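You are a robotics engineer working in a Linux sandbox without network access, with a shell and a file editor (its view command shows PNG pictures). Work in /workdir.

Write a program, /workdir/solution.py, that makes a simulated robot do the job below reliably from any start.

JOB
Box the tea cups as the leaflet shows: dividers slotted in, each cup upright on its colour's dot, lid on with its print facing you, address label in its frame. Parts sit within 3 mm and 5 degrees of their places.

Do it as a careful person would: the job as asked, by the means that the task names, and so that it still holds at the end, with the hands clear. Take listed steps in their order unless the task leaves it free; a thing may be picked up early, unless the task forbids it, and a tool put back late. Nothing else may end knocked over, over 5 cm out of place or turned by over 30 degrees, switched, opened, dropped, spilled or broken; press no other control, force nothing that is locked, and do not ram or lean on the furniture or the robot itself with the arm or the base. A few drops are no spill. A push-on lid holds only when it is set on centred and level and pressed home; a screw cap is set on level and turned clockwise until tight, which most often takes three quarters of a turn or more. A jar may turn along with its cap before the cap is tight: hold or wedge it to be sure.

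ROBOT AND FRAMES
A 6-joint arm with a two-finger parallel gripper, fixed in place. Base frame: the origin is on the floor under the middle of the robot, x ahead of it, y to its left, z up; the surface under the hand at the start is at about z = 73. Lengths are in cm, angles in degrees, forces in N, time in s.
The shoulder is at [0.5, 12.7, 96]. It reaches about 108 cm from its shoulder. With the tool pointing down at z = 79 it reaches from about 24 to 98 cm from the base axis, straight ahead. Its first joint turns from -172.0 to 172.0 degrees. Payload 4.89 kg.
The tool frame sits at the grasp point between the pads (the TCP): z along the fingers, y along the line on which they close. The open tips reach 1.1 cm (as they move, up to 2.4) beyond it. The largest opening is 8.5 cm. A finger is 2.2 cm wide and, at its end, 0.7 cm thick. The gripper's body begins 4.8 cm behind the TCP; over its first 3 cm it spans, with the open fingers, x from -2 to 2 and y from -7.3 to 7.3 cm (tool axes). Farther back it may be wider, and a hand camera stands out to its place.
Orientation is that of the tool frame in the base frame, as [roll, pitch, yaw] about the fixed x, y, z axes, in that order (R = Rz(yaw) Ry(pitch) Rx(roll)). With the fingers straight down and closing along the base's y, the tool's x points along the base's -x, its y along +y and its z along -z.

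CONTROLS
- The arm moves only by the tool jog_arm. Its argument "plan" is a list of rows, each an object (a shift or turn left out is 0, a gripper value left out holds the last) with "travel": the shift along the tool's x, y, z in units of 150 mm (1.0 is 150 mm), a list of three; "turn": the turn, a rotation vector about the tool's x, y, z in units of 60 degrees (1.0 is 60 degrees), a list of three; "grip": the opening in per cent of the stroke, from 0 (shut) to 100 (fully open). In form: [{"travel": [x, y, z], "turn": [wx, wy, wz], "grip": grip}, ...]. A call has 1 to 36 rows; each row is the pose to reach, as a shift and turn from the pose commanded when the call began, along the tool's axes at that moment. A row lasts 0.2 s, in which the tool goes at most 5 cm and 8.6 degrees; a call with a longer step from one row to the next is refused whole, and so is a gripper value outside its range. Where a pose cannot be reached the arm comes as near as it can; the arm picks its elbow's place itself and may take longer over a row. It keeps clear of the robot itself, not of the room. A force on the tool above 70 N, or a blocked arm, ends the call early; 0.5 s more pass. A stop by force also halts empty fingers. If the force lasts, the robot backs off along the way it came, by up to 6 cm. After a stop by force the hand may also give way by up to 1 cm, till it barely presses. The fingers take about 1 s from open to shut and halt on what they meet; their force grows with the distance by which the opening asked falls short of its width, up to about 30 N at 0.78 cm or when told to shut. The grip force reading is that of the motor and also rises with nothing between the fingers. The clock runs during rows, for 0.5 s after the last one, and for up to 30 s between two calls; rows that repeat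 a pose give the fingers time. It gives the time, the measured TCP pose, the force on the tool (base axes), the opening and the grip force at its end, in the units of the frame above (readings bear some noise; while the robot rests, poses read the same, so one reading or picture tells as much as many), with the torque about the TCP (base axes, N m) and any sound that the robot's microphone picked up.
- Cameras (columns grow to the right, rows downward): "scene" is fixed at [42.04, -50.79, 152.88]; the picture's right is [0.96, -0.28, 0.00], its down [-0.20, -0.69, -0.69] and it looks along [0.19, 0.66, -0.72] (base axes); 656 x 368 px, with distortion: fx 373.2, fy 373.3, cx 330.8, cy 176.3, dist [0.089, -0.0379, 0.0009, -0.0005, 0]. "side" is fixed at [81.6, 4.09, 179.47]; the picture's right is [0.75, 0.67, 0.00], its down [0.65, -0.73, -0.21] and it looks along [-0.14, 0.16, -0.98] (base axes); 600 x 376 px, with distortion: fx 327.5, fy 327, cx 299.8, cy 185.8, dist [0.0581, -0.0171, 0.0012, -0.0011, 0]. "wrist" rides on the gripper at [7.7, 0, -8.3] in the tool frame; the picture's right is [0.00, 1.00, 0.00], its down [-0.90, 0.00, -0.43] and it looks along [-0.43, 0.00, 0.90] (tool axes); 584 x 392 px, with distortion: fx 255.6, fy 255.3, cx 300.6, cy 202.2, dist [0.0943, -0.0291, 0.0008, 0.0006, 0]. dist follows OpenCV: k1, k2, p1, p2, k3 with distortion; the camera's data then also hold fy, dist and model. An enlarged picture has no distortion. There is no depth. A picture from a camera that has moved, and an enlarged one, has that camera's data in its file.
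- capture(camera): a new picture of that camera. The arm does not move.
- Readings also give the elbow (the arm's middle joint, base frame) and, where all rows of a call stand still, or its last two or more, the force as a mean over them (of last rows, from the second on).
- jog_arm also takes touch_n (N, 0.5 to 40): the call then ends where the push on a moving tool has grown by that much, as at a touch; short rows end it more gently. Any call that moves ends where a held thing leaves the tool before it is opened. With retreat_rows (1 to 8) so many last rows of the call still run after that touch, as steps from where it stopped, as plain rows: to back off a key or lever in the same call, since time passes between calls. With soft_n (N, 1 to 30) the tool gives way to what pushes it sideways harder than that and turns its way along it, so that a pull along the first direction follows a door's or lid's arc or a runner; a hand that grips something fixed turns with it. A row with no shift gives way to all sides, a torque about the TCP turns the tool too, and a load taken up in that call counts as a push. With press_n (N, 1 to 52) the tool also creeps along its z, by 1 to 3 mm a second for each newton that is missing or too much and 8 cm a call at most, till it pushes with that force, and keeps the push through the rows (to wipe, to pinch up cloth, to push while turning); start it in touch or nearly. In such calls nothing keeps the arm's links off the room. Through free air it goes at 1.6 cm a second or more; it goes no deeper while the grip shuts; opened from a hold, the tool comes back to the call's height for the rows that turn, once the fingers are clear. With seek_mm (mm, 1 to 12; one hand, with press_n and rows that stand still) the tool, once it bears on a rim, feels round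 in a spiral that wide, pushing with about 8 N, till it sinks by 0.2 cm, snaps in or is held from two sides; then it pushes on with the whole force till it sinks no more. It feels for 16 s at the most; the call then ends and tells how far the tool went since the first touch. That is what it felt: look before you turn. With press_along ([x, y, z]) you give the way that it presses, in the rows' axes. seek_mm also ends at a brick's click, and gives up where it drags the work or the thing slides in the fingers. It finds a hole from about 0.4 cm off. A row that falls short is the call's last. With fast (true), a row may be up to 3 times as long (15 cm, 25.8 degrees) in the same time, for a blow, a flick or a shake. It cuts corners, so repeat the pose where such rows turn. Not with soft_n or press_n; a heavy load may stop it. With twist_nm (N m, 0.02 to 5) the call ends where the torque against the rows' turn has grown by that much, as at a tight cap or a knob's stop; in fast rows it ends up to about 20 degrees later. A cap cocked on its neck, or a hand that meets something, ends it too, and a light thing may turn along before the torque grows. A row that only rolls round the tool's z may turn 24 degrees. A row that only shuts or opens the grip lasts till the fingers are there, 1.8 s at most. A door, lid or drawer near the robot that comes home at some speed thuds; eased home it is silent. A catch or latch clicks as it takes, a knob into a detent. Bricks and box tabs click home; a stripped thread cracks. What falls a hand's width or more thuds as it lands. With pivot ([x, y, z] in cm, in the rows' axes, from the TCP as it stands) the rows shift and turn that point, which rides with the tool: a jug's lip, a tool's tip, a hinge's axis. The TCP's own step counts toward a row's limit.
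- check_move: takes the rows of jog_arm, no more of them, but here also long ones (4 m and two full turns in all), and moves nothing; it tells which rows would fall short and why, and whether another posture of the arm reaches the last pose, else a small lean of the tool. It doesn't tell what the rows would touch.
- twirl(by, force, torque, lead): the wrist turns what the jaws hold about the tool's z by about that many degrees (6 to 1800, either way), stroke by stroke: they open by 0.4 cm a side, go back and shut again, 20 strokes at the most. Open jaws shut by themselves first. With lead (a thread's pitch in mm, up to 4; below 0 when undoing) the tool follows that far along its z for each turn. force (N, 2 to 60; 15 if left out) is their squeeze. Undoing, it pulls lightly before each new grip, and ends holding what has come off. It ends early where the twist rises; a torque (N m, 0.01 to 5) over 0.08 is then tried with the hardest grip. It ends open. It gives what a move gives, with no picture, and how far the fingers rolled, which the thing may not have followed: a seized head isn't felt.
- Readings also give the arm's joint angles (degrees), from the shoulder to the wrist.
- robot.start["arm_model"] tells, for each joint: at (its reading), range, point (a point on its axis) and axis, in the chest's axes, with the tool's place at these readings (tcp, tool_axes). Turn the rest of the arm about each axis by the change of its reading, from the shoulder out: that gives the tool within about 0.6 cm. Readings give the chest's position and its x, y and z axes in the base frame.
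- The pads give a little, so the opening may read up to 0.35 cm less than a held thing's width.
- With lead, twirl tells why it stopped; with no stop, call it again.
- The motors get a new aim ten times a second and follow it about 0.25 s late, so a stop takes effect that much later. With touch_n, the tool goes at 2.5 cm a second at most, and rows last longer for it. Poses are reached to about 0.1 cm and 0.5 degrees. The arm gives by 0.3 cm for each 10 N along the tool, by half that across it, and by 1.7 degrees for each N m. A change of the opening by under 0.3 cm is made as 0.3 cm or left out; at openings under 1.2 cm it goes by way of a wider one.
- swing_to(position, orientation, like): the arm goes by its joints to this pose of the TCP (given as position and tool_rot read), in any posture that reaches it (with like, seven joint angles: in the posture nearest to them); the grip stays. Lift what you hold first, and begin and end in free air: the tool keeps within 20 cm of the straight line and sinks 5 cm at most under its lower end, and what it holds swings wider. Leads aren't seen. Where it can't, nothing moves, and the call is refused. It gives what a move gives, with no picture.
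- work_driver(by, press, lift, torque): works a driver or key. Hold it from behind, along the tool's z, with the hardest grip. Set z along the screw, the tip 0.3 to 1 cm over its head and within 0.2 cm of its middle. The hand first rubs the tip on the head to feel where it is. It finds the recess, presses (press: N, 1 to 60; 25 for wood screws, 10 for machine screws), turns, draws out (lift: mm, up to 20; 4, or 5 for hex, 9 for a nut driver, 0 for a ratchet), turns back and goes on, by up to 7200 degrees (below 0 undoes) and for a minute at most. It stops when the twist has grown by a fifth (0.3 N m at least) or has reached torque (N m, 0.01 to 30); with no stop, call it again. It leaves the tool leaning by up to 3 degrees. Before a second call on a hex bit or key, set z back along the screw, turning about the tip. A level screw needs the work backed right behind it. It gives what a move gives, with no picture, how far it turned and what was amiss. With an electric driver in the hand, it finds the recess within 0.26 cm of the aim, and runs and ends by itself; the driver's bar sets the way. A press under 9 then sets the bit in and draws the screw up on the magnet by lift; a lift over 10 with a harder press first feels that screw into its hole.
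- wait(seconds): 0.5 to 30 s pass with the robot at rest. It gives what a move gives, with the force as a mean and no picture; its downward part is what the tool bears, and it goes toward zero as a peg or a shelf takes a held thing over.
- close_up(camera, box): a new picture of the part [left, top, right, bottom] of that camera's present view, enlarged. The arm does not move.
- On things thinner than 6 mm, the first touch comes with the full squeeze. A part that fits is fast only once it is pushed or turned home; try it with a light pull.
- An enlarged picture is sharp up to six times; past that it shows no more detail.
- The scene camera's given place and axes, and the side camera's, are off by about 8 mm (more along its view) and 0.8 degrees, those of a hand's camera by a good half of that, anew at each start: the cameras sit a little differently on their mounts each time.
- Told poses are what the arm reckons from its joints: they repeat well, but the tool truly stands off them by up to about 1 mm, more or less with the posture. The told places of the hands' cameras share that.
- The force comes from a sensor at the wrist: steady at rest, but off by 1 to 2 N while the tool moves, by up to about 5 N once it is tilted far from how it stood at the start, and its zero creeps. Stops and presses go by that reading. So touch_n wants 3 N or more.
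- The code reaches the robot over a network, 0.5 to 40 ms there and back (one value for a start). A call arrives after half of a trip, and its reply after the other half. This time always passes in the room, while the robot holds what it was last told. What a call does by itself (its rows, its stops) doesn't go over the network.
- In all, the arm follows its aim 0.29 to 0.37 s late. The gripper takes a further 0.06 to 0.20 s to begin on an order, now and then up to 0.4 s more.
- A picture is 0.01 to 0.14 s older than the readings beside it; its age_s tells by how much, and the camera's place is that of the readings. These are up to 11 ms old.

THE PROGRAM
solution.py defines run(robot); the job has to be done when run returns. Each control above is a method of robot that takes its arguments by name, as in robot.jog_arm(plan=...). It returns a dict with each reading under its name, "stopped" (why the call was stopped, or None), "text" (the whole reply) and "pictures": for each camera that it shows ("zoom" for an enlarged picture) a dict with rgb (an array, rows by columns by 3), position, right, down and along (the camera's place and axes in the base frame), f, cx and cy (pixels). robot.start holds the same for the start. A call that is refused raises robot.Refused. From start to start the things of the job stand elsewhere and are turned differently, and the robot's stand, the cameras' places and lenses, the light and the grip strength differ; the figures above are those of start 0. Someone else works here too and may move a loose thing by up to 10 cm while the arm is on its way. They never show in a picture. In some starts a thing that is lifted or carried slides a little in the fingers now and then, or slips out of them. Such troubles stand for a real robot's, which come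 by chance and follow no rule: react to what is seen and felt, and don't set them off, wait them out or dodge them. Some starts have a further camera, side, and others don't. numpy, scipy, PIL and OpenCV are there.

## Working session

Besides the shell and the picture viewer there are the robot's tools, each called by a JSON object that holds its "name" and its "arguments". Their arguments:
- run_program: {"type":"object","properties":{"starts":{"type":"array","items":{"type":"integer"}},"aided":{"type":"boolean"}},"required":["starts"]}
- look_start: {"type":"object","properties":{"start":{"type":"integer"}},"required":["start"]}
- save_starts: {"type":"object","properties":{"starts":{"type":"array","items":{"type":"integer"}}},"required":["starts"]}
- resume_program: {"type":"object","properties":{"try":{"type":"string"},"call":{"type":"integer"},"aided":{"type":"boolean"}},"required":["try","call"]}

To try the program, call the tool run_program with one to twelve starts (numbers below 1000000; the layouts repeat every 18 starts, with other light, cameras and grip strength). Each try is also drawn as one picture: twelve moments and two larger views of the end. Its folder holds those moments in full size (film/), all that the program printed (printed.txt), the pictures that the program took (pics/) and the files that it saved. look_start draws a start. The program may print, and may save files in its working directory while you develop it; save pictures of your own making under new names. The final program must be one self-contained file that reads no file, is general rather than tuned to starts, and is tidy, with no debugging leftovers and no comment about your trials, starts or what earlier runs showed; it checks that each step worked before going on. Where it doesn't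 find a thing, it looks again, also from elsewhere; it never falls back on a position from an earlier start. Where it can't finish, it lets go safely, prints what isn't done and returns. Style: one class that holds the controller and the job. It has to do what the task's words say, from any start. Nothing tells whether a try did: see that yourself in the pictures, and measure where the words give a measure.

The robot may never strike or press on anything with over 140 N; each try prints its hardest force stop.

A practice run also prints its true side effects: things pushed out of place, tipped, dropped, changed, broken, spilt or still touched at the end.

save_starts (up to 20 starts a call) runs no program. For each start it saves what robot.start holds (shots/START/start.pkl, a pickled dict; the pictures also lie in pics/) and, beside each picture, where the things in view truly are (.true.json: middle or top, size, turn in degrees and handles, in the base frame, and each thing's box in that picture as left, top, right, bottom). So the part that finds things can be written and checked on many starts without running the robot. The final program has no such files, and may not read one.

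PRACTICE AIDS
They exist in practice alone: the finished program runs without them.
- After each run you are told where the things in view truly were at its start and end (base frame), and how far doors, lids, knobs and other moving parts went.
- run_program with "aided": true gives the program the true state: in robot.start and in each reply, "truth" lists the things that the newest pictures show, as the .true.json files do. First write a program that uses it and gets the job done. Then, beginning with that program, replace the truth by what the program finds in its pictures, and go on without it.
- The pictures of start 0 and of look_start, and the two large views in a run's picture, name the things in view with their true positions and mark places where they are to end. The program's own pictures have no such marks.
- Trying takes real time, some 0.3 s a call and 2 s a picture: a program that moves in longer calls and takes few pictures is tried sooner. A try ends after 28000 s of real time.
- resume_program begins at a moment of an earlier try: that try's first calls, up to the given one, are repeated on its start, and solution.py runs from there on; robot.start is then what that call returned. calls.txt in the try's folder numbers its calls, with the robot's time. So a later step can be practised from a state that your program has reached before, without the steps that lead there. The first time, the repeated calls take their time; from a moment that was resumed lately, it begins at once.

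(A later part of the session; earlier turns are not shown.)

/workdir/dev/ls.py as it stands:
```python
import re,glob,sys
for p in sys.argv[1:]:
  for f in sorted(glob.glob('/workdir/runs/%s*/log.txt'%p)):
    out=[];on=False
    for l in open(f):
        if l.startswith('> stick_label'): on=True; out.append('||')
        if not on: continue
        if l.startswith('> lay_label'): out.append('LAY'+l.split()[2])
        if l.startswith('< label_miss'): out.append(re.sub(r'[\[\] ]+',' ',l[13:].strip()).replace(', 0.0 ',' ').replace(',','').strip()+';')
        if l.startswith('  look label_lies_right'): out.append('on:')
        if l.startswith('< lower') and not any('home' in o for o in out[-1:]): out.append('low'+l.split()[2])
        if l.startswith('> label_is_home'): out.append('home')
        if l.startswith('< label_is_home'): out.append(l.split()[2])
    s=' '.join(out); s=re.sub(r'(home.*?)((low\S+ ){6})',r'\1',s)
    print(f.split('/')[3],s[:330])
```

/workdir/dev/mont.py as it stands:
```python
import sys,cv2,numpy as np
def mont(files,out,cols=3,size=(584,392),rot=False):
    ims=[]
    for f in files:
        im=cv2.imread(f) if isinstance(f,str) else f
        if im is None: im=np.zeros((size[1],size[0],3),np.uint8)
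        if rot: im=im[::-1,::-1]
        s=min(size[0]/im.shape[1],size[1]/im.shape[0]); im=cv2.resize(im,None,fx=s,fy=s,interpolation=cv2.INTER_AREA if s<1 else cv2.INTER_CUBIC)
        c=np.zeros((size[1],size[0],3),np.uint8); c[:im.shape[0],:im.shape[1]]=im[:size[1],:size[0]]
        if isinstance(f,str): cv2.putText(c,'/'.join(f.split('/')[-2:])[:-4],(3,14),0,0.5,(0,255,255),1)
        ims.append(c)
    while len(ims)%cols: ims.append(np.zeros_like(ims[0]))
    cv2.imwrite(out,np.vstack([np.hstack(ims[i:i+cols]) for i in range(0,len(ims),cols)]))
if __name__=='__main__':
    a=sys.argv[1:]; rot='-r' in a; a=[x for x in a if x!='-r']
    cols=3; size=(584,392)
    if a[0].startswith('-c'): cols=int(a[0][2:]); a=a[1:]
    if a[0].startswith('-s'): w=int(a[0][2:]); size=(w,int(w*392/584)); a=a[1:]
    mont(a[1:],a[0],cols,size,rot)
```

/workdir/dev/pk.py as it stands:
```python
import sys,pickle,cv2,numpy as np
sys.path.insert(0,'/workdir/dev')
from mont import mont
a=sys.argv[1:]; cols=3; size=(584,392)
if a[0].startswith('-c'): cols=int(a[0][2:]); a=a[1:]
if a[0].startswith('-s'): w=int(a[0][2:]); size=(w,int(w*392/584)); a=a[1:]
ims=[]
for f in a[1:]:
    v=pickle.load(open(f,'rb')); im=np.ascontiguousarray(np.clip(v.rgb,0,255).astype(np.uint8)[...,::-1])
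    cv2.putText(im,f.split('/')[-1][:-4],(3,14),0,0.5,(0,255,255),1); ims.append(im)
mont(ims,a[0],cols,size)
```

{"name": "run_program", "arguments": {"starts": [66,67,68,69,70,71,72,73,187,167,157,171]}}

```text
start 66: the program ran to its end; ended at 690 s after 320 calls; force stops 0; side effects: cb cup3 broken; cb cup6 broken; picture: runs/067_start66/film.png
truly, at the start (base frame, cm): long divider middle [70.0, 28.0, 75.5], turned -90.0 degrees; short divider middle [82.5, -2.0, 75.5], turned -90.0 degrees; short divider middle [87.0, -2.0, 75.5], turned -90.0 degrees; short divider middle [91.5, -2.0, 75.5], turned -90.0 degrees; short divider middle [96.0, -2.0, 75.5], turned -90.0 degrees; blue tea cup middle [76.9, 20.2, 76.1], turned -165.0 degrees; green tea cup middle [76.2, 51.7, 76.1], turned 70.0 degrees; yellow tea cup middle [63.0, 55.9, 76.1], turned 158.0 degrees; red tea cup middle [62.8, 43.3, 76.1], turned -25.0 degrees; white tea cup middle [65.5, 33.1, 76.1], turned 45.0 degrees; yellow tea cup middle [89.7, 42.5, 76.1], turned 167.0 degrees; red tea cup middle [70.5, 58.5, 76.1], turned 92.0 degrees; white tea cup middle [78.1, 59.5, 76.1], turned 177.0 degrees; blue tea cup middle [90.5, 57.2, 76.1], turned 50.0 degrees; green tea cup middle [69.8, 52.3, 76.1], turned 7.0 degrees; gift box lid middle [72.1, 0.2, 77.8], turned -94.0 degrees
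truly, at the end (base frame, cm): long divider middle [87.4, 22.0, 76.2], turned -90.0 degrees; short divider middle [87.4, 24.5, 76.2], turned 0.0 degrees; short divider middle [87.4, 14.6, 76.2], turned 0.0 degrees; short divider middle [87.4, 19.5, 76.2], turned 0.0 degrees; short divider middle [87.5, 29.3, 76.2], turned 0.0 degrees; blue tea cup middle [89.9, 17.0, 77.3], turned 170.0 degrees; green tea cup middle [76.2, 51.7, 76.1], turned 70.0 degrees; yellow tea cup middle [89.9, 31.8, 77.3], turned 158.0 degrees; red tea cup middle [-857.4, 547.5, -5999.6], turned -40.0 degrees; white tea cup middle [89.9, 22.0, 77.3], turned 45.0 degrees; yellow tea cup middle [89.7, 42.5, 76.1], turned 167.0 degrees; red tea cup middle [-852.5, 850.2, -5999.0], turned 25.0 degrees; white tea cup middle [78.1, 59.5, 76.1], turned 177.0 degrees; blue tea cup middle [90.5, 57.2, 76.1], turned 50.0 degrees; green tea cup middle [89.9, 12.2, 77.3], turned 12.0 degrees; gift box lid middle [72.1, 0.2, 77.8], turned -94.0 degrees
!! put_cup #184 a red cup slipped out of the fingers
!! not home cup_is_home #188
!! put_cup #227 a red cup slipped out of the fingers
!! not home cup_is_home #231
!! pack_cup #261 no red cup was found
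!! not home cup_is_home #265
!! pack_cup #281 no red cup was found
!! not home cup_is_home #285
!! pack_cup #315 no red cup was found
!! not home cup_is_home #319
Stopped: no red cup was found. Not done: cup 4 (red), cup 6 (white), cup 7 (red), cup 8 (yellow), cup 9 (green), cup 10 (blue), the lid, taking the label, sticking the label on.

start 67: the program ran to its end; ended at 764 s after 362 calls; force stops 0; side effects: none; picture: runs/067_start67/film.png
truly, at the start (base frame, cm): long divider middle [60.0, 33.0, 75.5], turned -90.0 degrees; short divider middle [72.5, 3.0, 75.5], turned -90.0 degrees; short divider middle [77.0, 3.0, 75.5], turned -90.0 degrees; short divider middle [81.5, 3.0, 75.5], turned -90.0 degrees; short divider middle [86.0, 3.0, 75.5], turned -90.0 degrees; blue tea cup middle [53.0, 35.6, 76.1], turned 82.0 degrees; green tea cup middle [62.9, 53.8, 76.1], turned 4.0 degrees; yellow tea cup middle [63.3, 65.1, 76.1], turned -143.0 degrees; red tea cup middle [66.7, 23.3, 76.1], turned -90.0 degrees; white tea cup middle [90.3, 57.6, 76.1], turned 87.0 degrees; yellow tea cup middle [66.4, 34.2, 76.1], turned 175.0 degrees; red tea cup middle [72.8, 54.0, 76.1], turned 115.0 degrees; white tea cup middle [64.5, 45.8, 76.1], turned 158.0 degrees; blue tea cup middle [83.5, 51.4, 76.1], turned -178.0 degrees; green tea cup middle [55.6, 50.4, 76.1], turned 129.0 degrees; gift box lid middle [62.0, 0.9, 77.8], turned -82.0 degrees
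truly, at the end (base frame, cm): long divider middle [77.5, 27.0, 76.2], turned -90.0 degrees; short divider middle [77.5, 24.5, 76.2], turned -180.0 degrees; short divider middle [77.4, 34.3, 76.2], turned 180.0 degrees; short divider middle [77.5, 19.6, 76.2], turned -180.0 degrees; short divider middle [77.5, 29.4, 76.2], turned -180.0 degrees; blue tea cup middle [80.0, 22.2, 77.3], turned 82.0 degrees; green tea cup middle [75.0, 32.0, 77.3], turned 4.0 degrees; yellow tea cup middle [75.2, 27.1, 77.3], turned -143.0 degrees; red tea cup middle [80.0, 32.0, 77.3], turned -110.0 degrees; white tea cup middle [75.1, 17.2, 77.3], turned 87.0 degrees; yellow tea cup middle [80.0, 36.9, 77.3], turned 161.0 degrees; red tea cup middle [75.1, 22.2, 77.3], turned 115.0 degrees; white tea cup middle [79.9, 27.1, 77.3], turned 159.0 degrees; blue tea cup middle [75.0, 36.9, 77.3], turned -178.0 degrees; green tea cup middle [80.0, 17.3, 77.3], turned 129.0 degrees; gift box lid middle [77.6, 27.0, 79.0], turned -90.0 degrees
Done: the cups are boxed, the lid is on and the label is in its frame.

start 68: the program ran to its end; ended at 1055 s after 482 calls; force stops 0; side effects: none; picture: runs/067_start68/film.png
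truly, at the start (base frame, cm): long divider middle [65.0, 28.0, 75.5], turned -90.0 degrees; short divider middle [77.5, -2.0, 75.5], turned -90.0 degrees; short divider middle [82.0, -2.0, 75.5], turned -90.0 degrees; short divider middle [86.5, -2.0, 75.5], turned -90.0 degrees; short divider middle [91.0, -2.0, 75.5], turned -90.0 degrees; blue tea cup middle [82.9, 59.6, 76.1], turned 71.0 degrees; green tea cup middle [92.9, 51.8, 76.1], turned 72.0 degrees; yellow tea cup middle [60.2, 58.3, 76.1], turned 29.0 degrees; red tea cup middle [69.8, 42.7, 76.1], turned -111.0 degrees; white tea cup middle [59.8, 48.8, 76.1], turned 95.0 degrees; yellow tea cup middle [85.9, 43.6, 76.1], turned -96.0 degrees; red tea cup middle [57.4, 33.2, 76.1], turned -65.0 degrees; white tea cup middle [69.8, 53.0, 76.1], turned 10.0 degrees; blue tea cup middle [81.5, 50.3, 76.1], turned 78.0 degrees; green tea cup middle [77.2, 39.3, 76.1], turned 17.0 degrees; gift box lid middle [63.2, -5.1, 77.8], turned -88.0 degrees
truly, at the end (base frame, cm): long divider middle [82.4, 22.0, 76.2], turned -90.0 degrees; short divider middle [82.4, 29.3, 76.2], turned 0.0 degrees; short divider middle [82.4, 24.4, 76.2], turned 0.0 degrees; short divider middle [82.4, 14.6, 76.2], turned 0.0 degrees; short divider middle [82.4, 19.5, 76.2], turned 0.0 degrees; blue tea cup middle [80.0, 31.8, 77.3], turned 71.0 degrees; green tea cup middle [80.0, 26.9, 77.3], turned 72.0 degrees; yellow tea cup middle [84.9, 31.8, 77.3], turned 28.0 degrees; red tea cup middle [80.0, 17.1, 77.3], turned -112.0 degrees; white tea cup middle [85.0, 21.9, 77.3], turned 99.0 degrees; yellow tea cup middle [80.0, 22.0, 77.3], turned -72.0 degrees; red tea cup middle [84.9, 26.9, 77.3], turned -64.0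 degrees; white tea cup middle [80.0, 12.1, 77.3], turned 10.0 degrees; blue tea cup middle [84.9, 17.0, 77.3], turned 78.0 degrees; green tea cup middle [85.0, 12.2, 77.3], turned 42.0 degrees; gift box lid middle [82.4, 22.0, 79.0], turned -90.0 degrees
!! put_cup #241 a yellow cup slipped out of the fingers
!! not home cup_is_home #245
!! put_cup #322 a yellow cup slipped out of the fingers
!! not home cup_is_home #326
Done: the cups are boxed, the lid is on and the label is in its frame.

start 69: the program ran to its end; ended at 809 s after 362 calls; force stops 0; side effects: none; picture: runs/067_start69/film.png
truly, at the start (base frame, cm): long divider middle [65.0, 23.0, 75.5], turned -90.0 degrees; short divider middle [77.5, -7.0, 75.5], turned -90.0 degrees; short divider middle [82.0, -7.0, 75.5], turned -90.0 degrees; short divider middle [86.5, -7.0, 75.5], turned -90.0 degrees; short divider middle [91.0, -7.0, 75.5], turned -90.0 degrees; blue tea cup middle [70.2, 29.6, 76.1], turned -113.0 degrees; green tea cup middle [71.9, 14.8, 76.1], turned 52.0 degrees; yellow tea cup middle [101.7, 45.3, 76.1], turned -54.0 degrees; red tea cup middle [63.3, 53.0, 76.1], turned 28.0 degrees; white tea cup middle [77.7, 36.7, 76.1], turned 147.0 degrees; yellow tea cup middle [94.8, 48.5, 76.1], turned 105.0 degrees; red tea cup middle [88.2, 44.0, 76.1], turned 175.0 degrees; white tea cup middle [59.3, 36.0, 76.1], turned 154.0 degrees; blue tea cup middle [76.9, 46.0, 76.1], turned -98.0 degrees; green tea cup middle [57.6, 29.0, 76.1], turned 110.0 degrees; gift box lid middle [65.2, -6.9, 77.8], turned -95.0 degrees
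truly, at the end (base frame, cm): long divider middle [82.5, 17.0, 76.2], turned -90.0 degrees; short divider middle [82.5, 24.3, 76.2], turned 0.0 degrees; short divider middle [82.5, 19.4, 76.2], turned 0.0 degrees; short divider middle [82.5, 9.6, 76.2], turned 0.0 degrees; short divider middle [82.4, 14.5, 76.2], turned 0.0 degrees; blue tea cup middle [85.0, 12.1, 77.3], turned -114.0 degrees; green tea cup middle [80.1, 21.9, 77.3], turned 27.0 degrees; yellow tea cup middle [80.1, 16.9, 77.3], turned -84.0 degrees; red tea cup middle [84.9, 21.9, 77.3], turned 27.0 degrees; white tea cup middle [80.0, 7.2, 77.3], turned 146.0 degrees; yellow tea cup middle [85.0, 26.8, 77.3], turned 105.0 degrees; red tea cup middle [80.0, 12.1, 77.3], turned 145.0 degrees; white tea cup middle [85.0, 16.9, 77.3], turned 154.0 degrees; blue tea cup middle [80.1, 26.8, 77.3], turned -98.0 degrees; green tea cup middle [84.9, 7.0, 77.3], turned 110.0 degrees; gift box lid middle [82.5, 17.0, 79.0], turned -91.0 degrees
Done: the cups are boxed, the lid is on and the label is in its frame.

start 70: the program ran to its end; ended at 702 s after 328 calls; force stops 0; side effects: none; picture: runs/067_start70/film.png
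truly, at the start (base frame, cm): long divider middle [55.0, 18.0, 75.5], turned -90.0 degrees; short divider middle [67.5, -12.0, 75.5], turned -90.0 degrees; short divider middle [72.0, -12.0, 75.5], turned -90.0 degrees; short divider middle [76.5, -12.0, 75.5], turned -90.0 degrees; short divider middle [81.0, -12.0, 75.5], turned -90.0 degrees; blue tea cup middle [64.7, 34.8, 76.1], turned -91.0 degrees; green tea cup middle [59.9, 5.3, 76.1], turned -115.0 degrees; yellow tea cup middle [49.7, 21.6, 76.1], turned -68.0 degrees; red tea cup middle [52.1, 44.9, 76.1], turned -6.0 degrees; white tea cup middle [75.4, 33.4, 76.1], turned 39.0 degrees; yellow tea cup middle [62.5, 12.4, 76.1], turned -80.0 degrees; red tea cup middle [59.8, 44.2, 76.1], turned 36.0 degrees; white tea cup middle [68.4, 47.1, 76.1], turned -57.0 degrees; blue tea cup middle [86.0, 43.2, 76.1], turned 22.0 degrees; green tea cup middle [54.5, 34.9, 76.1], turned -70.0 degrees; gift box lid middle [54.0, -16.0, 77.8], turned -96.0 degrees
truly, at the end (base frame, cm): long divider middle [72.5, 12.0, 76.2], turned -90.0 degrees; short divider middle [72.5, 19.3, 76.2], turned 0.0 degrees; short divider middle [72.5, 9.6, 76.2], turned 0.0 degrees; short divider middle [72.5, 14.5, 76.2], turned 0.0 degrees; short divider middle [72.4, 4.6, 76.2], turned 0.0 degrees; blue tea cup middle [74.9, 7.2, 77.3], turned -91.0 degrees; green tea cup middle [75.0, 2.2, 77.3], turned -115.0 degrees; yellow tea cup middle [74.9, 21.8, 77.3], turned -68.0 degrees; red tea cup middle [74.9, 17.0, 77.3], turned -6.0 degrees; white tea cup middle [74.9, 12.1, 77.3], turned 39.0 degrees; yellow tea cup middle [70.0, 12.1, 77.3], turned -115.0 degrees; red tea cup middle [70.0, 7.1, 77.3], turned 36.0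 degrees; white tea cup middle [70.0, 2.3, 77.3], turned -57.0 degrees; blue tea cup middle [70.0, 21.9, 77.3], turned 23.0 degrees; green tea cup middle [69.9, 16.9, 77.3], turned -70.0 degrees; gift box lid middle [72.6, 11.9, 79.0], turned -90.0 degrees
Done: the cups are boxed, the lid is on and the label is in its frame.

start 71: the program ran to its end; ended at 740 s after 350 calls; force stops 0; side effects: none; picture: runs/067_start71/film.png
truly, at the start (base frame, cm): long divider middle [65.0, 18.0, 75.5], turned -90.0 degrees; short divider middle [77.5, -12.0, 75.5], turned -90.0 degrees; short divider middle [82.0, -12.0, 75.5], turned -90.0 degrees; short divider middle [86.5, -12.0, 75.5], turned -90.0 degrees; short divider middle [91.0, -12.0, 75.5], turned -90.0 degrees; blue tea cup middle [65.8, 40.7, 76.1], turned 31.0 degrees; green tea cup middle [63.3, 51.4, 76.1], turned 47.0 degrees; yellow tea cup middle [73.1, 46.3, 76.1], turned -59.0 degrees; red tea cup middle [59.4, 30.9, 76.1], turned -175.0 degrees; white tea cup middle [59.8, 9.3, 76.1], turned -35.0 degrees; yellow tea cup middle [71.8, 16.4, 76.1], turned 156.0 degrees; red tea cup middle [80.3, 33.9, 76.1], turned -4.0 degrees; white tea cup middle [71.8, 33.5, 76.1], turned 132.0 degrees; blue tea cup middle [85.0, 42.2, 76.1], turned -60.0 degrees; green tea cup middle [91.7, 31.4, 76.1], turned -25.0 degrees; gift box lid middle [63.8, -11.8, 77.8], turned -96.0 degrees
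truly, at the end (base frame, cm): long divider middle [82.4, 11.9, 76.2], turned -90.0 degrees; short divider middle [82.4, 19.3, 76.2], turned 0.0 degrees; short divider middle [82.4, 14.4, 76.2], turned 0.0 degrees; short divider middle [82.4, 4.6, 76.2], turned 0.0 degrees; short divider middle [82.4, 9.4, 76.2], turned 0.0 degrees; blue tea cup middle [85.1, 7.0, 77.3], turned 31.0 degrees; green tea cup middle [84.9, 2.1, 77.3], turned 47.0 degrees; yellow tea cup middle [80.0, 12.0, 77.3], turned -58.0 degrees; red tea cup middle [84.9, 16.8, 77.3], turned -175.0 degrees; white tea cup middle [84.9, 11.9, 77.3], turned -36.0 degrees; yellow tea cup middle [85.0, 21.7, 77.3], turned 131.0 degrees; red tea cup middle [80.0, 7.0, 77.3], turned -5.0 degrees; white tea cup middle [80.1, 2.1, 77.3], turned 132.0 degrees; blue tea cup middle [80.0, 21.7, 77.3], turned -60.0 degrees; green tea cup middle [80.0, 16.9, 77.3], turned -25.0 degrees; gift box lid middle [82.6, 11.8, 79.0], turned -90.0 degrees
!! not home label_is_home #349
Stopped: sticking the label on did not come out right. Not done: sticking the label on.

start 72: the program ran to its end; ended at 801 s after 366 calls; force stops 0; side effects: none; picture: runs/067_start72/film.png
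truly, at the start (base frame, cm): long divider middle [55.0, 18.0, 75.5], turned -90.0 degrees; short divider middle [67.5, -12.0, 75.5], turned -90.0 degrees; short divider middle [72.0, -12.0, 75.5], turned -90.0 degrees; short divider middle [76.5, -12.0, 75.5], turned -90.0 degrees; short divider middle [81.0, -12.0, 75.5], turned -90.0 degrees; blue tea cup middle [61.6, 8.8, 76.1], turned 17.0 degrees; green tea cup middle [62.6, 32.5, 76.1], turned -168.0 degrees; yellow tea cup middle [60.2, 24.6, 76.1], turned 45.0 degrees; red tea cup middle [54.4, 36.4, 76.1], turned -79.0 degrees; white tea cup middle [67.7, 50.1, 76.1], turned 64.0 degrees; yellow tea cup middle [71.0, 30.6, 76.1], turned 104.0 degrees; red tea cup middle [48.1, 27.6, 76.1], turned -131.0 degrees; white tea cup middle [88.9, 45.8, 76.1], turned -142.0 degrees; blue tea cup middle [59.2, 45.9, 76.1], turned 154.0 degrees; green tea cup middle [80.8, 34.0, 76.1], turned -167.0 degrees; gift box lid middle [55.2, -13.0, 77.8], turned -84.0 degrees
truly, at the end (base frame, cm): long divider middle [72.5, 12.0, 76.2], turned -90.0 degrees; short divider middle [72.4, 14.5, 76.2], turned 0.0 degrees; short divider middle [72.5, 9.6, 76.2], turned 0.0 degrees; short divider middle [72.4, 19.4, 76.2], turned 0.0 degrees; short divider middle [72.4, 4.6, 76.2], turned 0.0 degrees; blue tea cup middle [74.9, 7.1, 77.3], turned -4.0 degrees; green tea cup middle [74.8, 2.2, 77.3], turned -168.0 degrees; yellow tea cup middle [74.8, 21.8, 77.3], turned 45.0 degrees; red tea cup middle [70.0, 7.2, 77.3], turned -79.0 degrees; white tea cup middle [74.8, 12.0, 77.3], turned 63.0 degrees; yellow tea cup middle [69.9, 12.0, 77.3], turned 119.0 degrees; red tea cup middle [74.9, 16.9, 77.3], turned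 -131.0 degrees; white tea cup middle [70.0, 2.3, 77.3], turned -142.0 degrees; blue tea cup middle [69.9, 21.9, 77.3], turned 155.0 degrees; green tea cup middle [69.9, 16.9, 77.3], turned -166.0 degrees; gift box lid middle [72.6, 12.0, 79.0], turned -90.0 degrees
!! take_cup #246 a green cup is not where it was seen
!! not home cup_is_home #250
Done: the cups are boxed, the lid is on and the label is in its frame.

start 73: the program ran to its end; ended at 798 s after 372 calls; force stops 0; side effects: none; picture: runs/067_start73/film.png
truly, at the start (base frame, cm): long divider middle [65.0, 33.0, 75.5], turned -90.0 degrees; short divider middle [77.5, 3.0, 75.5], turned -90.0 degrees; short divider middle [82.0, 3.0, 75.5], turned -90.0 degrees; short divider middle [86.5, 3.0, 75.5], turned -90.0 degrees; short divider middle [91.0, 3.0, 75.5], turned -90.0 degrees; blue tea cup middle [59.8, 47.8, 76.1], turned 136.0 degrees; green tea cup middle [70.5, 43.3, 76.1], turned -87.0 degrees; yellow tea cup middle [81.2, 53.4, 76.1], turned -91.0 degrees; red tea cup middle [60.2, 25.9, 76.1], turned 36.0 degrees; white tea cup middle [71.4, 31.1, 76.1], turned 123.0 degrees; yellow tea cup middle [86.9, 60.9, 76.1], turned -111.0 degrees; red tea cup middle [74.5, 50.5, 76.1], turned -94.0 degrees; white tea cup middle [59.8, 59.2, 76.1], turned -3.0 degrees; blue tea cup middle [87.5, 50.5, 76.1], turned 92.0 degrees; green tea cup middle [79.7, 60.1, 76.1], turned -164.0 degrees; gift box lid middle [65.4, 1.2, 77.8], turned -87.0 degrees
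truly, at the end (base frame, cm): long divider middle [82.5, 27.1, 76.2], turned -90.0 degrees; short divider middle [82.5, 24.6, 76.2], turned 180.0 degrees; short divider middle [82.5, 29.5, 76.2], turned 180.0 degrees; short divider middle [82.5, 19.7, 76.2], turned -180.0 degrees; short divider middle [82.5, 34.4, 76.2], turned 180.0 degrees; blue tea cup middle [85.1, 22.1, 77.3], turned 136.0 degrees; green tea cup middle [85.1, 17.2, 77.3], turned -87.0 degrees; yellow tea cup middle [85.0, 36.8, 77.3], turned -91.0 degrees; red tea cup middle [84.9, 32.0, 77.3], turned 36.0 degrees; white tea cup middle [84.9, 27.0, 77.3], turned 108.0 degrees; yellow tea cup middle [80.0, 27.0, 77.3], turned -112.0 degrees; red tea cup middle [80.1, 22.1, 77.3], turned -94.0 degrees; white tea cup middle [80.1, 17.2, 77.3], turned -4.0 degrees; blue tea cup middle [80.1, 36.8, 77.3], turned 92.0 degrees; green tea cup middle [80.1, 31.8, 77.3], turned -164.0 degrees; gift box lid middle [82.6, 27.0, 79.0], turned -90.0 degrees
Done: the cups are boxed, the lid is on and the label is in its frame.

start 187: the program ran to its end; ended at 765 s after 347 calls; force stops 0; side effects: none; picture: runs/067_start187/film.png
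truly, at the start (base frame, cm): long divider middle [55.0, 28.0, 75.5], turned -90.0 degrees; short divider middle [67.5, -2.0, 75.5], turned -90.0 degrees; short divider middle [72.0, -2.0, 75.5], turned -90.0 degrees; short divider middle [76.5, -2.0, 75.5], turned -90.0 degrees; short divider middle [81.0, -2.0, 75.5], turned -90.0 degrees; blue tea cup middle [82.2, 56.8, 76.1], turned 22.0 degrees; green tea cup middle [60.6, 35.5, 76.1], turned 102.0 degrees; yellow tea cup middle [61.7, 43.3, 76.1], turned 162.0 degrees; red tea cup middle [55.0, 55.6, 76.1], turned 135.0 degrees; white tea cup middle [69.4, 42.1, 76.1], turned -147.0 degrees; yellow tea cup middle [76.9, 42.1, 76.1], turned 113.0 degrees; red tea cup middle [63.7, 52.0, 76.1], turned -65.0 degrees; white tea cup middle [72.9, 50.2, 76.1], turned 74.0 degrees; blue tea cup middle [73.6, 58.0, 76.1], turned -132.0 degrees; green tea cup middle [60.8, 24.9, 76.1], turned 120.0 degrees; gift box lid middle [56.9, -4.0, 77.8], turned 87.0 degrees
truly, at the end (base frame, cm): long divider middle [72.4, 22.0, 76.2], turned -90.0 degrees; short divider middle [72.5, 14.7, 76.2], turned 0.0 degrees; short divider middle [72.4, 29.4, 76.2], turned 0.0 degrees; short divider middle [72.4, 19.6, 76.2], turned 0.0 degrees; short divider middle [72.4, 24.4, 76.2], turned 0.0 degrees; blue tea cup middle [70.0, 31.8, 77.3], turned 23.0 degrees; green tea cup middle [70.0, 26.9, 77.3], turned 102.0 degrees; yellow tea cup middle [74.9, 31.8, 77.3], turned 162.0 degrees; red tea cup middle [74.9, 27.0, 77.3], turned 135.0 degrees; white tea cup middle [74.9, 22.1, 77.3], turned -147.0 degrees; yellow tea cup middle [69.9, 22.1, 77.3], turned 113.0 degrees; red tea cup middle [70.0, 17.1, 77.3], turned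 -65.0 degrees; white tea cup middle [70.0, 12.3, 77.3], turned 74.0 degrees; blue tea cup middle [74.8, 17.2, 77.3], turned -132.0 degrees; green tea cup middle [75.0, 12.2, 77.3], turned 115.0 degrees; gift box lid middle [72.4, 22.1, 79.0], turned -90.0 degrees
Done: the cups are boxed, the lid is on and the label is in its frame.

start 167: the program ran to its end; ended at 795 s after 363 calls; force stops 0; side effects: none; picture: runs/067_start167/film.png
truly, at the start (base frame, cm): long divider middle [50.0, 33.0, 75.5], turned -90.0 degrees; short divider middle [62.5, 3.0, 75.5], turned -90.0 degrees; short divider middle [67.0, 3.0, 75.5], turned -90.0 degrees; short divider middle [71.5, 3.0, 75.5], turned -90.0 degrees; short divider middle [76.0, 3.0, 75.5], turned -90.0 degrees; blue tea cup middle [44.8, 23.6, 76.1], turned 101.0 degrees; green tea cup middle [44.7, 45.2, 76.1], turned -65.0 degrees; yellow tea cup middle [41.8, 32.2, 76.1], turned 103.0 degrees; red tea cup middle [62.5, 55.1, 76.1], turned -151.0 degrees; white tea cup middle [71.0, 46.5, 76.1], turned 59.0 degrees; yellow tea cup middle [55.9, 24.5, 76.1], turned -129.0 degrees; red tea cup middle [59.5, 64.0, 76.1], turned -18.0 degrees; white tea cup middle [56.6, 39.0, 76.1], turned -47.0 degrees; blue tea cup middle [90.7, 52.5, 76.1], turned -51.0 degrees; green tea cup middle [54.8, 49.3, 76.1], turned -18.0 degrees; gift box lid middle [48.9, 0.7, 77.8], turned -91.0 degrees
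truly, at the end (base frame, cm): long divider middle [67.5, 27.0, 76.2], turned -90.0 degrees; short divider middle [67.5, 19.6, 76.2], turned -180.0 degrees; short divider middle [67.4, 29.5, 76.2], turned 180.0 degrees; short divider middle [67.4, 24.5, 76.2], turned -180.0 degrees; short divider middle [67.5, 34.3, 76.2], turned 180.0 degrees; blue tea cup middle [69.9, 22.1, 77.3], turned 101.0 degrees; green tea cup middle [70.0, 17.1, 77.3], turned -65.0 degrees; yellow tea cup middle [70.0, 36.8, 77.3], turned 103.0 degrees; red tea cup middle [69.9, 31.8, 77.3], turned -151.0 degrees; white tea cup middle [65.0, 17.2, 77.3], turned 59.0 degrees; yellow tea cup middle [64.9, 27.1, 77.3], turned -134.0 degrees; red tea cup middle [65.0, 22.2, 77.3], turned -18.0 degrees; white tea cup middle [69.8, 27.0, 77.3], turned -73.0 degrees; blue tea cup middle [65.0, 36.8, 77.3], turned -55.0 degrees; green tea cup middle [65.0, 31.9, 77.3], turned -17.0 degrees; gift box lid middle [67.5, 27.0, 79.0], turned -90.0 degrees
Done: the cups are boxed, the lid is on and the label is in its frame.

start 157: the program ran to its end; ended at 766 s after 362 calls; force stops 0; side effects: none; picture: runs/067_start157/film.png
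truly, at the start (base frame, cm): long divider middle [60.0, 33.0, 75.5], turned -90.0 degrees; short divider middle [72.5, 3.0, 75.5], turned -90.0 degrees; short divider middle [77.0, 3.0, 75.5], turned -90.0 degrees; short divider middle [81.5, 3.0, 75.5], turned -90.0 degrees; short divider middle [86.0, 3.0, 75.5], turned -90.0 degrees; blue tea cup middle [53.0, 35.6, 76.1], turned 82.0 degrees; green tea cup middle [62.9, 53.8, 76.1], turned 4.0 degrees; yellow tea cup middle [63.3, 65.1, 76.1], turned -143.0 degrees; red tea cup middle [66.7, 23.3, 76.1], turned -90.0 degrees; white tea cup middle [90.3, 57.6, 76.1], turned 87.0 degrees; yellow tea cup middle [66.4, 34.2, 76.1], turned 175.0 degrees; red tea cup middle [72.8, 54.0, 76.1], turned 115.0 degrees; white tea cup middle [64.5, 45.8, 76.1], turned 158.0 degrees; blue tea cup middle [83.5, 51.4, 76.1], turned -178.0 degrees; green tea cup middle [55.6, 50.4, 76.1], turned 129.0 degrees; gift box lid middle [62.0, 0.9, 77.8], turned -82.0 degrees
truly, at the end (base frame, cm): long divider middle [77.5, 27.0, 76.2], turned -90.0 degrees; short divider middle [77.5, 29.4, 76.2], turned 180.0 degrees; short divider middle [77.5, 34.4, 76.2], turned 180.0 degrees; short divider middle [77.5, 19.6, 76.2], turned 180.0 degrees; short divider middle [77.5, 24.5, 76.2], turned 180.0 degrees; blue tea cup middle [79.9, 22.0, 77.3], turned 81.0 degrees; green tea cup middle [75.1, 31.8, 77.3], turned 4.0 degrees; yellow tea cup middle [75.0, 27.0, 77.3], turned -143.0 degrees; red tea cup middle [79.9, 31.9, 77.3], turned -110.0 degrees; white tea cup middle [75.1, 17.1, 77.3], turned 147.0 degrees; yellow tea cup middle [79.9, 36.8, 77.3], turned 161.0 degrees; red tea cup middle [75.0, 22.1, 77.3], turned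 115.0 degrees; white tea cup middle [80.0, 27.0, 77.3], turned 159.0 degrees; blue tea cup middle [75.0, 36.8, 77.3], turned -178.0 degrees; green tea cup middle [80.0, 17.1, 77.3], turned 130.0 degrees; gift box lid middle [77.5, 27.1, 79.0], turned -90.0 degrees
Done: the cups are boxed, the lid is on and the label is in its frame.

start 171: the program ran to its end; ended at 950 s after 444 calls; force stops 0; side effects: none; picture: runs/067_start171/film.png
truly, at the start (base frame, cm): long divider middle [55.0, 23.0, 75.5], turned -90.0 degrees; short divider middle [67.5, -7.0, 75.5], turned -90.0 degrees; short divider middle [72.0, -7.0, 75.5], turned -90.0 degrees; short divider middle [76.5, -7.0, 75.5], turned -90.0 degrees; short divider middle [81.0, -7.0, 75.5], turned -90.0 degrees; blue tea cup middle [60.3, 38.1, 76.1], turned -29.0 degrees; green tea cup middle [70.0, 45.4, 76.1], turned -101.0 degrees; yellow tea cup middle [50.2, 51.5, 76.1], turned -130.0 degrees; red tea cup middle [48.7, 42.9, 76.1], turned 105.0 degrees; white tea cup middle [78.1, 48.7, 76.1], turned 99.0 degrees; yellow tea cup middle [78.5, 39.0, 76.1], turned 132.0 degrees; red tea cup middle [64.3, 55.8, 76.1], turned 40.0 degrees; white tea cup middle [94.4, 47.0, 76.1], turned 145.0 degrees; blue tea cup middle [61.7, 28.9, 76.1], turned -38.0 degrees; green tea cup middle [62.8, 47.0, 76.1], turned 101.0 degrees; gift box lid middle [56.1, -6.4, 77.8], turned -94.0 degrees
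truly, at the end (base frame, cm): long divider middle [72.5, 17.0, 76.2], turned -90.0 degrees; short divider middle [72.6, 19.5, 76.2], turned 0.0 degrees; short divider middle [72.6, 9.7, 76.2], turned 0.0 degrees; short divider middle [72.6, 24.4, 76.2], turned 0.0 degrees; short divider middle [72.5, 14.6, 76.2], turned 0.0 degrees; blue tea cup middle [70.0, 26.9, 77.3], turned -29.0 degrees; green tea cup middle [70.1, 22.0, 77.3], turned -101.0 degrees; yellow tea cup middle [75.0, 26.9, 77.3], turned -130.0 degrees; red tea cup middle [74.9, 22.0, 77.3], turned 105.0 degrees; white tea cup middle [74.9, 17.1, 77.3], turned 99.0 degrees; yellow tea cup middle [70.1, 17.1, 77.3], turned 133.0 degrees; red tea cup middle [70.1, 12.2, 77.3], turned 40.0 degrees; white tea cup middle [70.1, 7.3, 77.3], turned 145.0 degrees; blue tea cup middle [75.0, 12.2, 77.3], turned -58.0 degrees; green tea cup middle [75.0, 7.3, 77.3], turned 100.0 degrees; gift box lid middle [72.6, 17.1, 79.0], turned -90.0 degrees
!! slot_divider #59 a divider slipped out of the fingers
!! not home divider_is_home #62
Done: the cups are boxed, the lid is on and the label is in its frame.
```

```bash
cd /workdir && python3 dev/ls.py 067; sed -n '/> stick_label/,$p' runs/067_start71/log.txt | grep -v "fit_l" | cut -c1-170 | head -60; grep -n -B12 -A3 "!! put_cup" runs/067_start66/log.txt | cut -c1-250
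```

```text
067_start157 || LAY{place=[77.39, -0.01 -0.01 -0.59; low1.66 0.18 -0.11 0.88; LAY{place=[77.39, 0.53 0.02 -1.23; -0.05 -0.12 0.88; low1.25 0.06 -0.11 1.05; home on: 0.12 -0.1 0.94; on: 0.12 -0.1 0.90; True
067_start167 || LAY{place=[67.52, 0.02 0.11 -1.41; low1.73 0.01 0.01 -0.45; home on: -0.01 0.02 -0.52; on: -0.01 0.02 -0.48; True
067_start171 || LAY{place=[72.51, -0.06 0.01 -1.65; 0.03 -0.13 0.72; 0.04 0.12 -0.57; low1.70 0.24 0.02 0.29; LAY{place=[72.61, 0.1 0.04 0.58; low1.76 0.27 0.02 0.47; LAY{place=[72.61, 0.24 -0.03 0.85; 0.2 0.02 -1.32; 0.09 -0.01 -0.45; low1.32 0.26 -0.13 1.19; LAY{place=[72.62, 0.18 -0.08 0.85; 0.23 0.03 -0.98; 0.12 -0.11 0.78; 0.04 -0.06 0.
067_start187 || LAY{place=[72.53, -0.02 0.27 -1.45; 0.07 -0.07 1.16; low1.71 0.04 -0.05 1.49; home on: 0.01 -0.02 1.13; on: 0.01 -0.01 1.11; True
067_start66 
067_start67 || LAY{place=[77.65, 0.07 -0.15 0.08; 0.03 -0.04 -0.17; low1.67 0.02 -0.02 -0.30; home on: -0.02 0.0 -0.10; on: -0.02 -0.0 -0.16; True
067_start68 || LAY{place=[82.47, -0.13 0.11 -0.02; 0.13 0.17 -1.38; 0.08 -0.07 1.02; low1.70 0.12 0.0 0.84; home on: 0.1 0.01 1.05; on: 0.1 0.01 1.03; True
067_start69 || LAY{place=[82.45, 0.06 0.1 0.51; low1.67 0.02 0.15 0.68; home on: 0.02 0.15 0.53; on: 0.01 0.16 0.62; True
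067_start70 || LAY{place=[72.49, -0.07 -0.06 -0.76; low2.08 -0.08 -0.14 0.15; home on: -0.1 -0.14 0.11; on: -0.09 -0.14 0.10; True
067_start71 || LAY{place=[82.49, -0.11 -0.06 -0.01; low1.69 0.08 -0.0 -0.40; home on: 0.61 -0.0 -0.08; False
067_start72 || LAY{place=[72.4, 0.07 0.02 -1.39; low1.70 0.01 -0.05 -0.16; home on: -0.01 -0.02 -0.31; on: -0.01 -0.02 -0.24; True
067_start73 || LAY{place=[82.5, -0.05 0.0 -0.09; low1.71 -0.02 -0.09 0.05; home on: -0.02 -0.09 0.01; on: -0.02 -0.08 -0.04; True
> stick_label #334
    #335 t 714.5 19  [82.51, 3.61, 88.57] [-151.8, 0.0, -179.8] F [0.9, -0.6, -0.5] M [0.01, 0.15, -0.07] o 0.04 30.0 
> lay_label {place=[82.49, 3.56, 81.09] yaw=-89.96 pinch=1.95} #335
    #336 t 718.2 15  [82.5, 6.13, 84.11] [-151.8, 0.0, -179.8] F [0.7, -1.1, -0.3] M [0.03, 0.18, -0.1] o 0.04 30.6 
  look laid_label_miss #337
> label_miss view {place=[82.47, 3.69, 81.09] yaw=-89.79 share=1.00} #337
< label_miss [[-0.11, -0.06, 0.0] -0.01]
    #338 t 721.0 10  [82.52, 4.78, 84.18] [179.0, 0.0, 179.9] F [0.1, 0.4, 0.1] M [0.05, 0.09, -0.01] o 0.04 30.4 
    #339 t 722.9 3  [82.53, 4.76, 84.19] [179.0, 0.0, 179.9] F [0.43, -0.49, 0.39] M [0.1, 0.07, -0.01] o 0.55 0.1 
> lower [82.5, 4.75, 81.78] 8 0.20 #339
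    #340 t 725.1 13 {'touch_n': 8} [82.52, 4.76, 83.47] [179.1, 0.0, 179.9] F [1.1, -0.9, 2.3] M [0.1, 0.08, 0.02] o 0.55 0.1 stopped in row 8: the force on the tool chan
< lower 1.69
  look laid_label_miss #341
> label_miss view {place=[82.54, 3.39, 81.09] yaw=-90.33 share=1.00} #341
< label_miss [[0.08, -0.0, 0.0] -0.40]
> leave_label #341
    #342 t 726.4 3  [82.49, 4.76, 83.74] [179.1, 0.0, 179.9] F [0.6, -0.5, 1.0] M [0.04, 0.09, 0.0] o 1.04 0.3 
    #343 t 727.7 3  [82.52, 5.01, 83.74] [179.1, 0.0, 179.9] F [0.2, -0.6, 0.7] M [0.08, 0.04, 0.01] o 1.56 0.0 
    #344 t 729.0 3  [82.49, 5.27, 83.75] [179.1, 0.0, 179.9] F [-0.1, -1.1, 0.8] M [0.14, -0.01, 0.0] o 2.03 0.1 
    #345 t 730.4 3  [82.53, 5.49, 83.75] [179.1, 0.0, 179.9] F [0.7, -2.0, 0.8] M [0.27, 0.11, 0.01] o 2.64 0.1 
    #346 t 734.1 15  [82.5, 5.47, 85.79] [179.1, 0.0, 179.9] F [1.4, 0.0, 0.4] M [-0.01, 0.2, 0.01] o 2.64 0.1 
    #347 t 735.8 5  [82.52, 5.5, 89.77] [179.1, 0.0, 179.9] F [0.9, -0.5, 0.2] M [0.07, 0.14, 0.0] o 2.64 0.1 
> label_is_home #347
    #348 t 737.9 7  [86.49, 3.57, 86.65] [179.9, -20.0, 179.8] F [1.7, -0.6, 0.4] M [0.07, 0.19, -0.02] o 8.51 0.1 
  look label_lies_right #349
> label_miss view {place=[82.54, 2.82, 81.09] yaw=269.93 share=1.00} #349
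< label_miss [[0.61, -0.0, 0.0] -0.08]
< label_is_home False
> stand_clear #349
    #350 t 739.8 4  [86.52, 3.58, 88.97] [179.9, -20.0, 179.8] F [2.2, -0.6, -0.2] M [0.07, 0.28, -0.05] o 8.51 0.1 
354-  look take_cup #179
355-> note_cups view [62.77, 43.23, 79.12] #179
356-< note_cups {place=[62.75, 43.23, 79.12] axis=[0.0, 0.0, 1.0] colour=red share=0.96 score=0.92}
357-    #180 t 390.1 2  [62.72, 43.14, 82.98] [-180.0, 0.0, 135.3] F [-0.3, -0.5, -0.2] M [0.09, -0.04, 0.01] o 6.01 0.1 
358-> lower [62.75, 43.23, 79.45] #180
359-    #181 t 392.4 8 {'touch_n': 5} [62.74, 43.22, 79.41] [-180.0, 0.0, 135.3] F [-0.1, -0.3, 0.6] M [0.04, -0.02, 0.0] o 6.01 0.0 
360-< lower -0.04
361-    #182 t 394.3 3  [62.75, 43.22, 79.43] [-180.0, 0.0, 135.3] F [0.12, -0.27, 0.54] M [0.04, 0.02, 0.01] o 4.2 37.4 
362-< take_cup {place=[62.75, 43.23, 79.12] axis=[0.0, 0.0, 1.0] colour=red}
363-> put_cup {place=[62.75, 43.23, 79.12] axis=[0.0, 0.0, 1.0] colour=red} [89.88, 26.88, 80.42] R[0.0, 0.0, -0.0] #182
364-    #183 t 396.1 36  [62.72, 43.21, 85.39] [179.9, 0.0, 135.3] F [-0.3, -0.2, -0.4] M [0.03, -0.05, -0.02] o 0.96 0.8 stopped in row 7: the held thing left the tool; the commanded pose is now the measured one
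365-    #184 t 397.4 3  [62.73, 43.21, 85.41] [179.9, 0.0, 135.3] F [-0.25, -0.32, -0.45] M [0.06, -0.05, -0.02] o 0.0 31.9  heard: crash
366:!! put_cup a red cup slipped out of the fingers
367-!! pack_cup a red cup slipped out of the fingers
368-> stand_clear #184
369-    #185 t 399.1 5  [62.72, 43.2, 88.92] [179.9, 0.0, 135.3] F [-0.1, -0.8, -0.5] M [0.12, -0.02, -0.01] o 0.0 31.2 
--
452-  look take_cup #222
453-> note_cups view [70.45, 58.45, 79.12] #222
454-< note_cups {place=[70.47, 58.46, 79.12] axis=[0.0, 0.0, 1.0] colour=red share=1.00 score=0.90}
455-    #223 t 484.2 3  [70.35, 58.47, 82.98] [-180.0, 0.2, 135.3] F [0.4, -0.1, 1.1] M [0.02, 0.04, 0.01] o 6.01 0.0 
456-> lower [70.47, 58.46, 79.45] #223
457-    #224 t 486.4 8 {'touch_n': 5} [70.49, 58.46, 79.38] [-179.9, 0.2, 135.3] F [0.4, -0.9, 0.3] M [0.14, 0.04, 0.0] o 6.01 0.0 
458-< lower -0.07
459-    #225 t 488.3 3  [70.49, 58.46, 79.41] [-180.0, 0.2, 135.3] F [0.3, -0.85, 0.4] M [0.14, 0.05, 0.0] o 4.12 37.7 
460-< take_cup {place=[70.47, 58.46, 79.12] axis=[0.0, 0.0, 1.0] colour=red}
461-> put_cup {place=[70.47, 58.46, 79.12] axis=[0.0, 0.0, 1.0] colour=red} [89.88, 26.88, 80.42] R[0.0, 0.0, -0.0] #225
462-    #226 t 490.4 36  [70.47, 58.44, 86.77] [179.9, 0.3, 135.3] F [0.5, -0.2, -0.1] M [0.02, 0.05, -0.01] o 0.68 0.9 stopped in row 9: the held thing left the tool; the commanded pose is now the measured one
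463-    #227 t 491.7 3  [70.46, 58.43, 86.78] [-180.0, 0.3, 135.3] F [0.54, -0.22, 0.03] M [0.04, 0.05, -0.01] o 0.0 31.7  heard: crash
464:!! put_cup a red cup slipped out of the fingers
465-!! pack_cup a red cup slipped out of the fingers
466-> stand_clear #227
467-    #228 t 493.2 4  [70.49, 58.43, 88.93] [-180.0, 0.3, 135.3] F [-0.1, -0.6, -0.4] M [0.09, -0.03, -0.01] o 0.0 30.9 
```

```bash
cd /workdir && grep -H -B1 "^!! put_cup.*slipped" runs/0{33,37,38,45,60,67}_*/log.txt | grep "#" | sed 's/runs\///; s/\/log.txt-//' | awk '{print $1,$2,$6,$7,$8, $(NF-2),$(NF-1),$NF}' | head -60; grep -l "broken" runs/*/printed.txt 2>/dev/null | head; grep -h "crash" runs/*/log.txt | wc -l; python3 dev/pk.py -c2 -s584 v/m.png runs/067_start66/v179_*.pkl runs/067_start66/v19[0-9]_survey.pkl runs/067_start66/v20[0-4]_survey.pkl >/dev/null; ls runs/067_start66/v19* runs/067_start66/v20*
```

```text
033_start18 #149 [63.02, 8.69, 88.44] o 0.0 19.8
033_start24 #166 [62.98, 40.18, 87.66] o 0.0 22.9
037_start37 #286 [75.37, 55.98, 86.0] o 0.0 28.7
037_start37 #315 [87.36, 50.4, 85.39] o 0.0 29.1
037_start37 #405 [77.07, 51.86, 88.61] o 0.0 28.8
037_start38 #181 [77.39, 0.41, 85.23] o 0.0 25.0
037_start38 #361 [69.24, -1.33, 82.0] o 0.0 25.5
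038_start51 #205 [94.42, 48.19, 83.6] o 0.0 13.7
038_start51 #274 [77.69, 36.68, 83.34] o 0.0 17.2
045_start57 #209 [55.33, 44.42, 88.48] o 0.0 21.1
045_start61 #286 [74.4, 48.62, 88.53] o 0.0 19.2
045_start61 #347 [73.11, 54.97, 84.13] o 0.0 15.5
060_start110 #223 [80.08, -9.54, 83.91] o 0.0 35.3
060_start167 #200 [69.26, 37.93, 88.61] o 0.0 23.9
067_start66 #184 [62.73, 43.21, 85.41] 31.9 heard: crash
067_start66 #227 [70.46, 58.43, 86.78] 31.7 heard: crash
067_start68 #241 [85.84, 43.7, 86.04] o 0.0 25.6
067_start68 #322 [88.16, 49.64, 81.53] o 0.0 23.2
2
runs/067_start66/v190_survey.pkl
runs/067_start66/v192_survey.pkl
runs/067_start66/v194_survey.pkl
runs/067_start66/v196_survey.pkl
runs/067_start66/v198_survey.pkl
runs/067_start66/v200_survey.pkl
runs/067_start66/v202_survey.pkl
runs/067_start66/v204_survey.pkl
runs/067_start66/v206_take_cup.pkl
runs/067_start66/v208_take_cup.pkl
```

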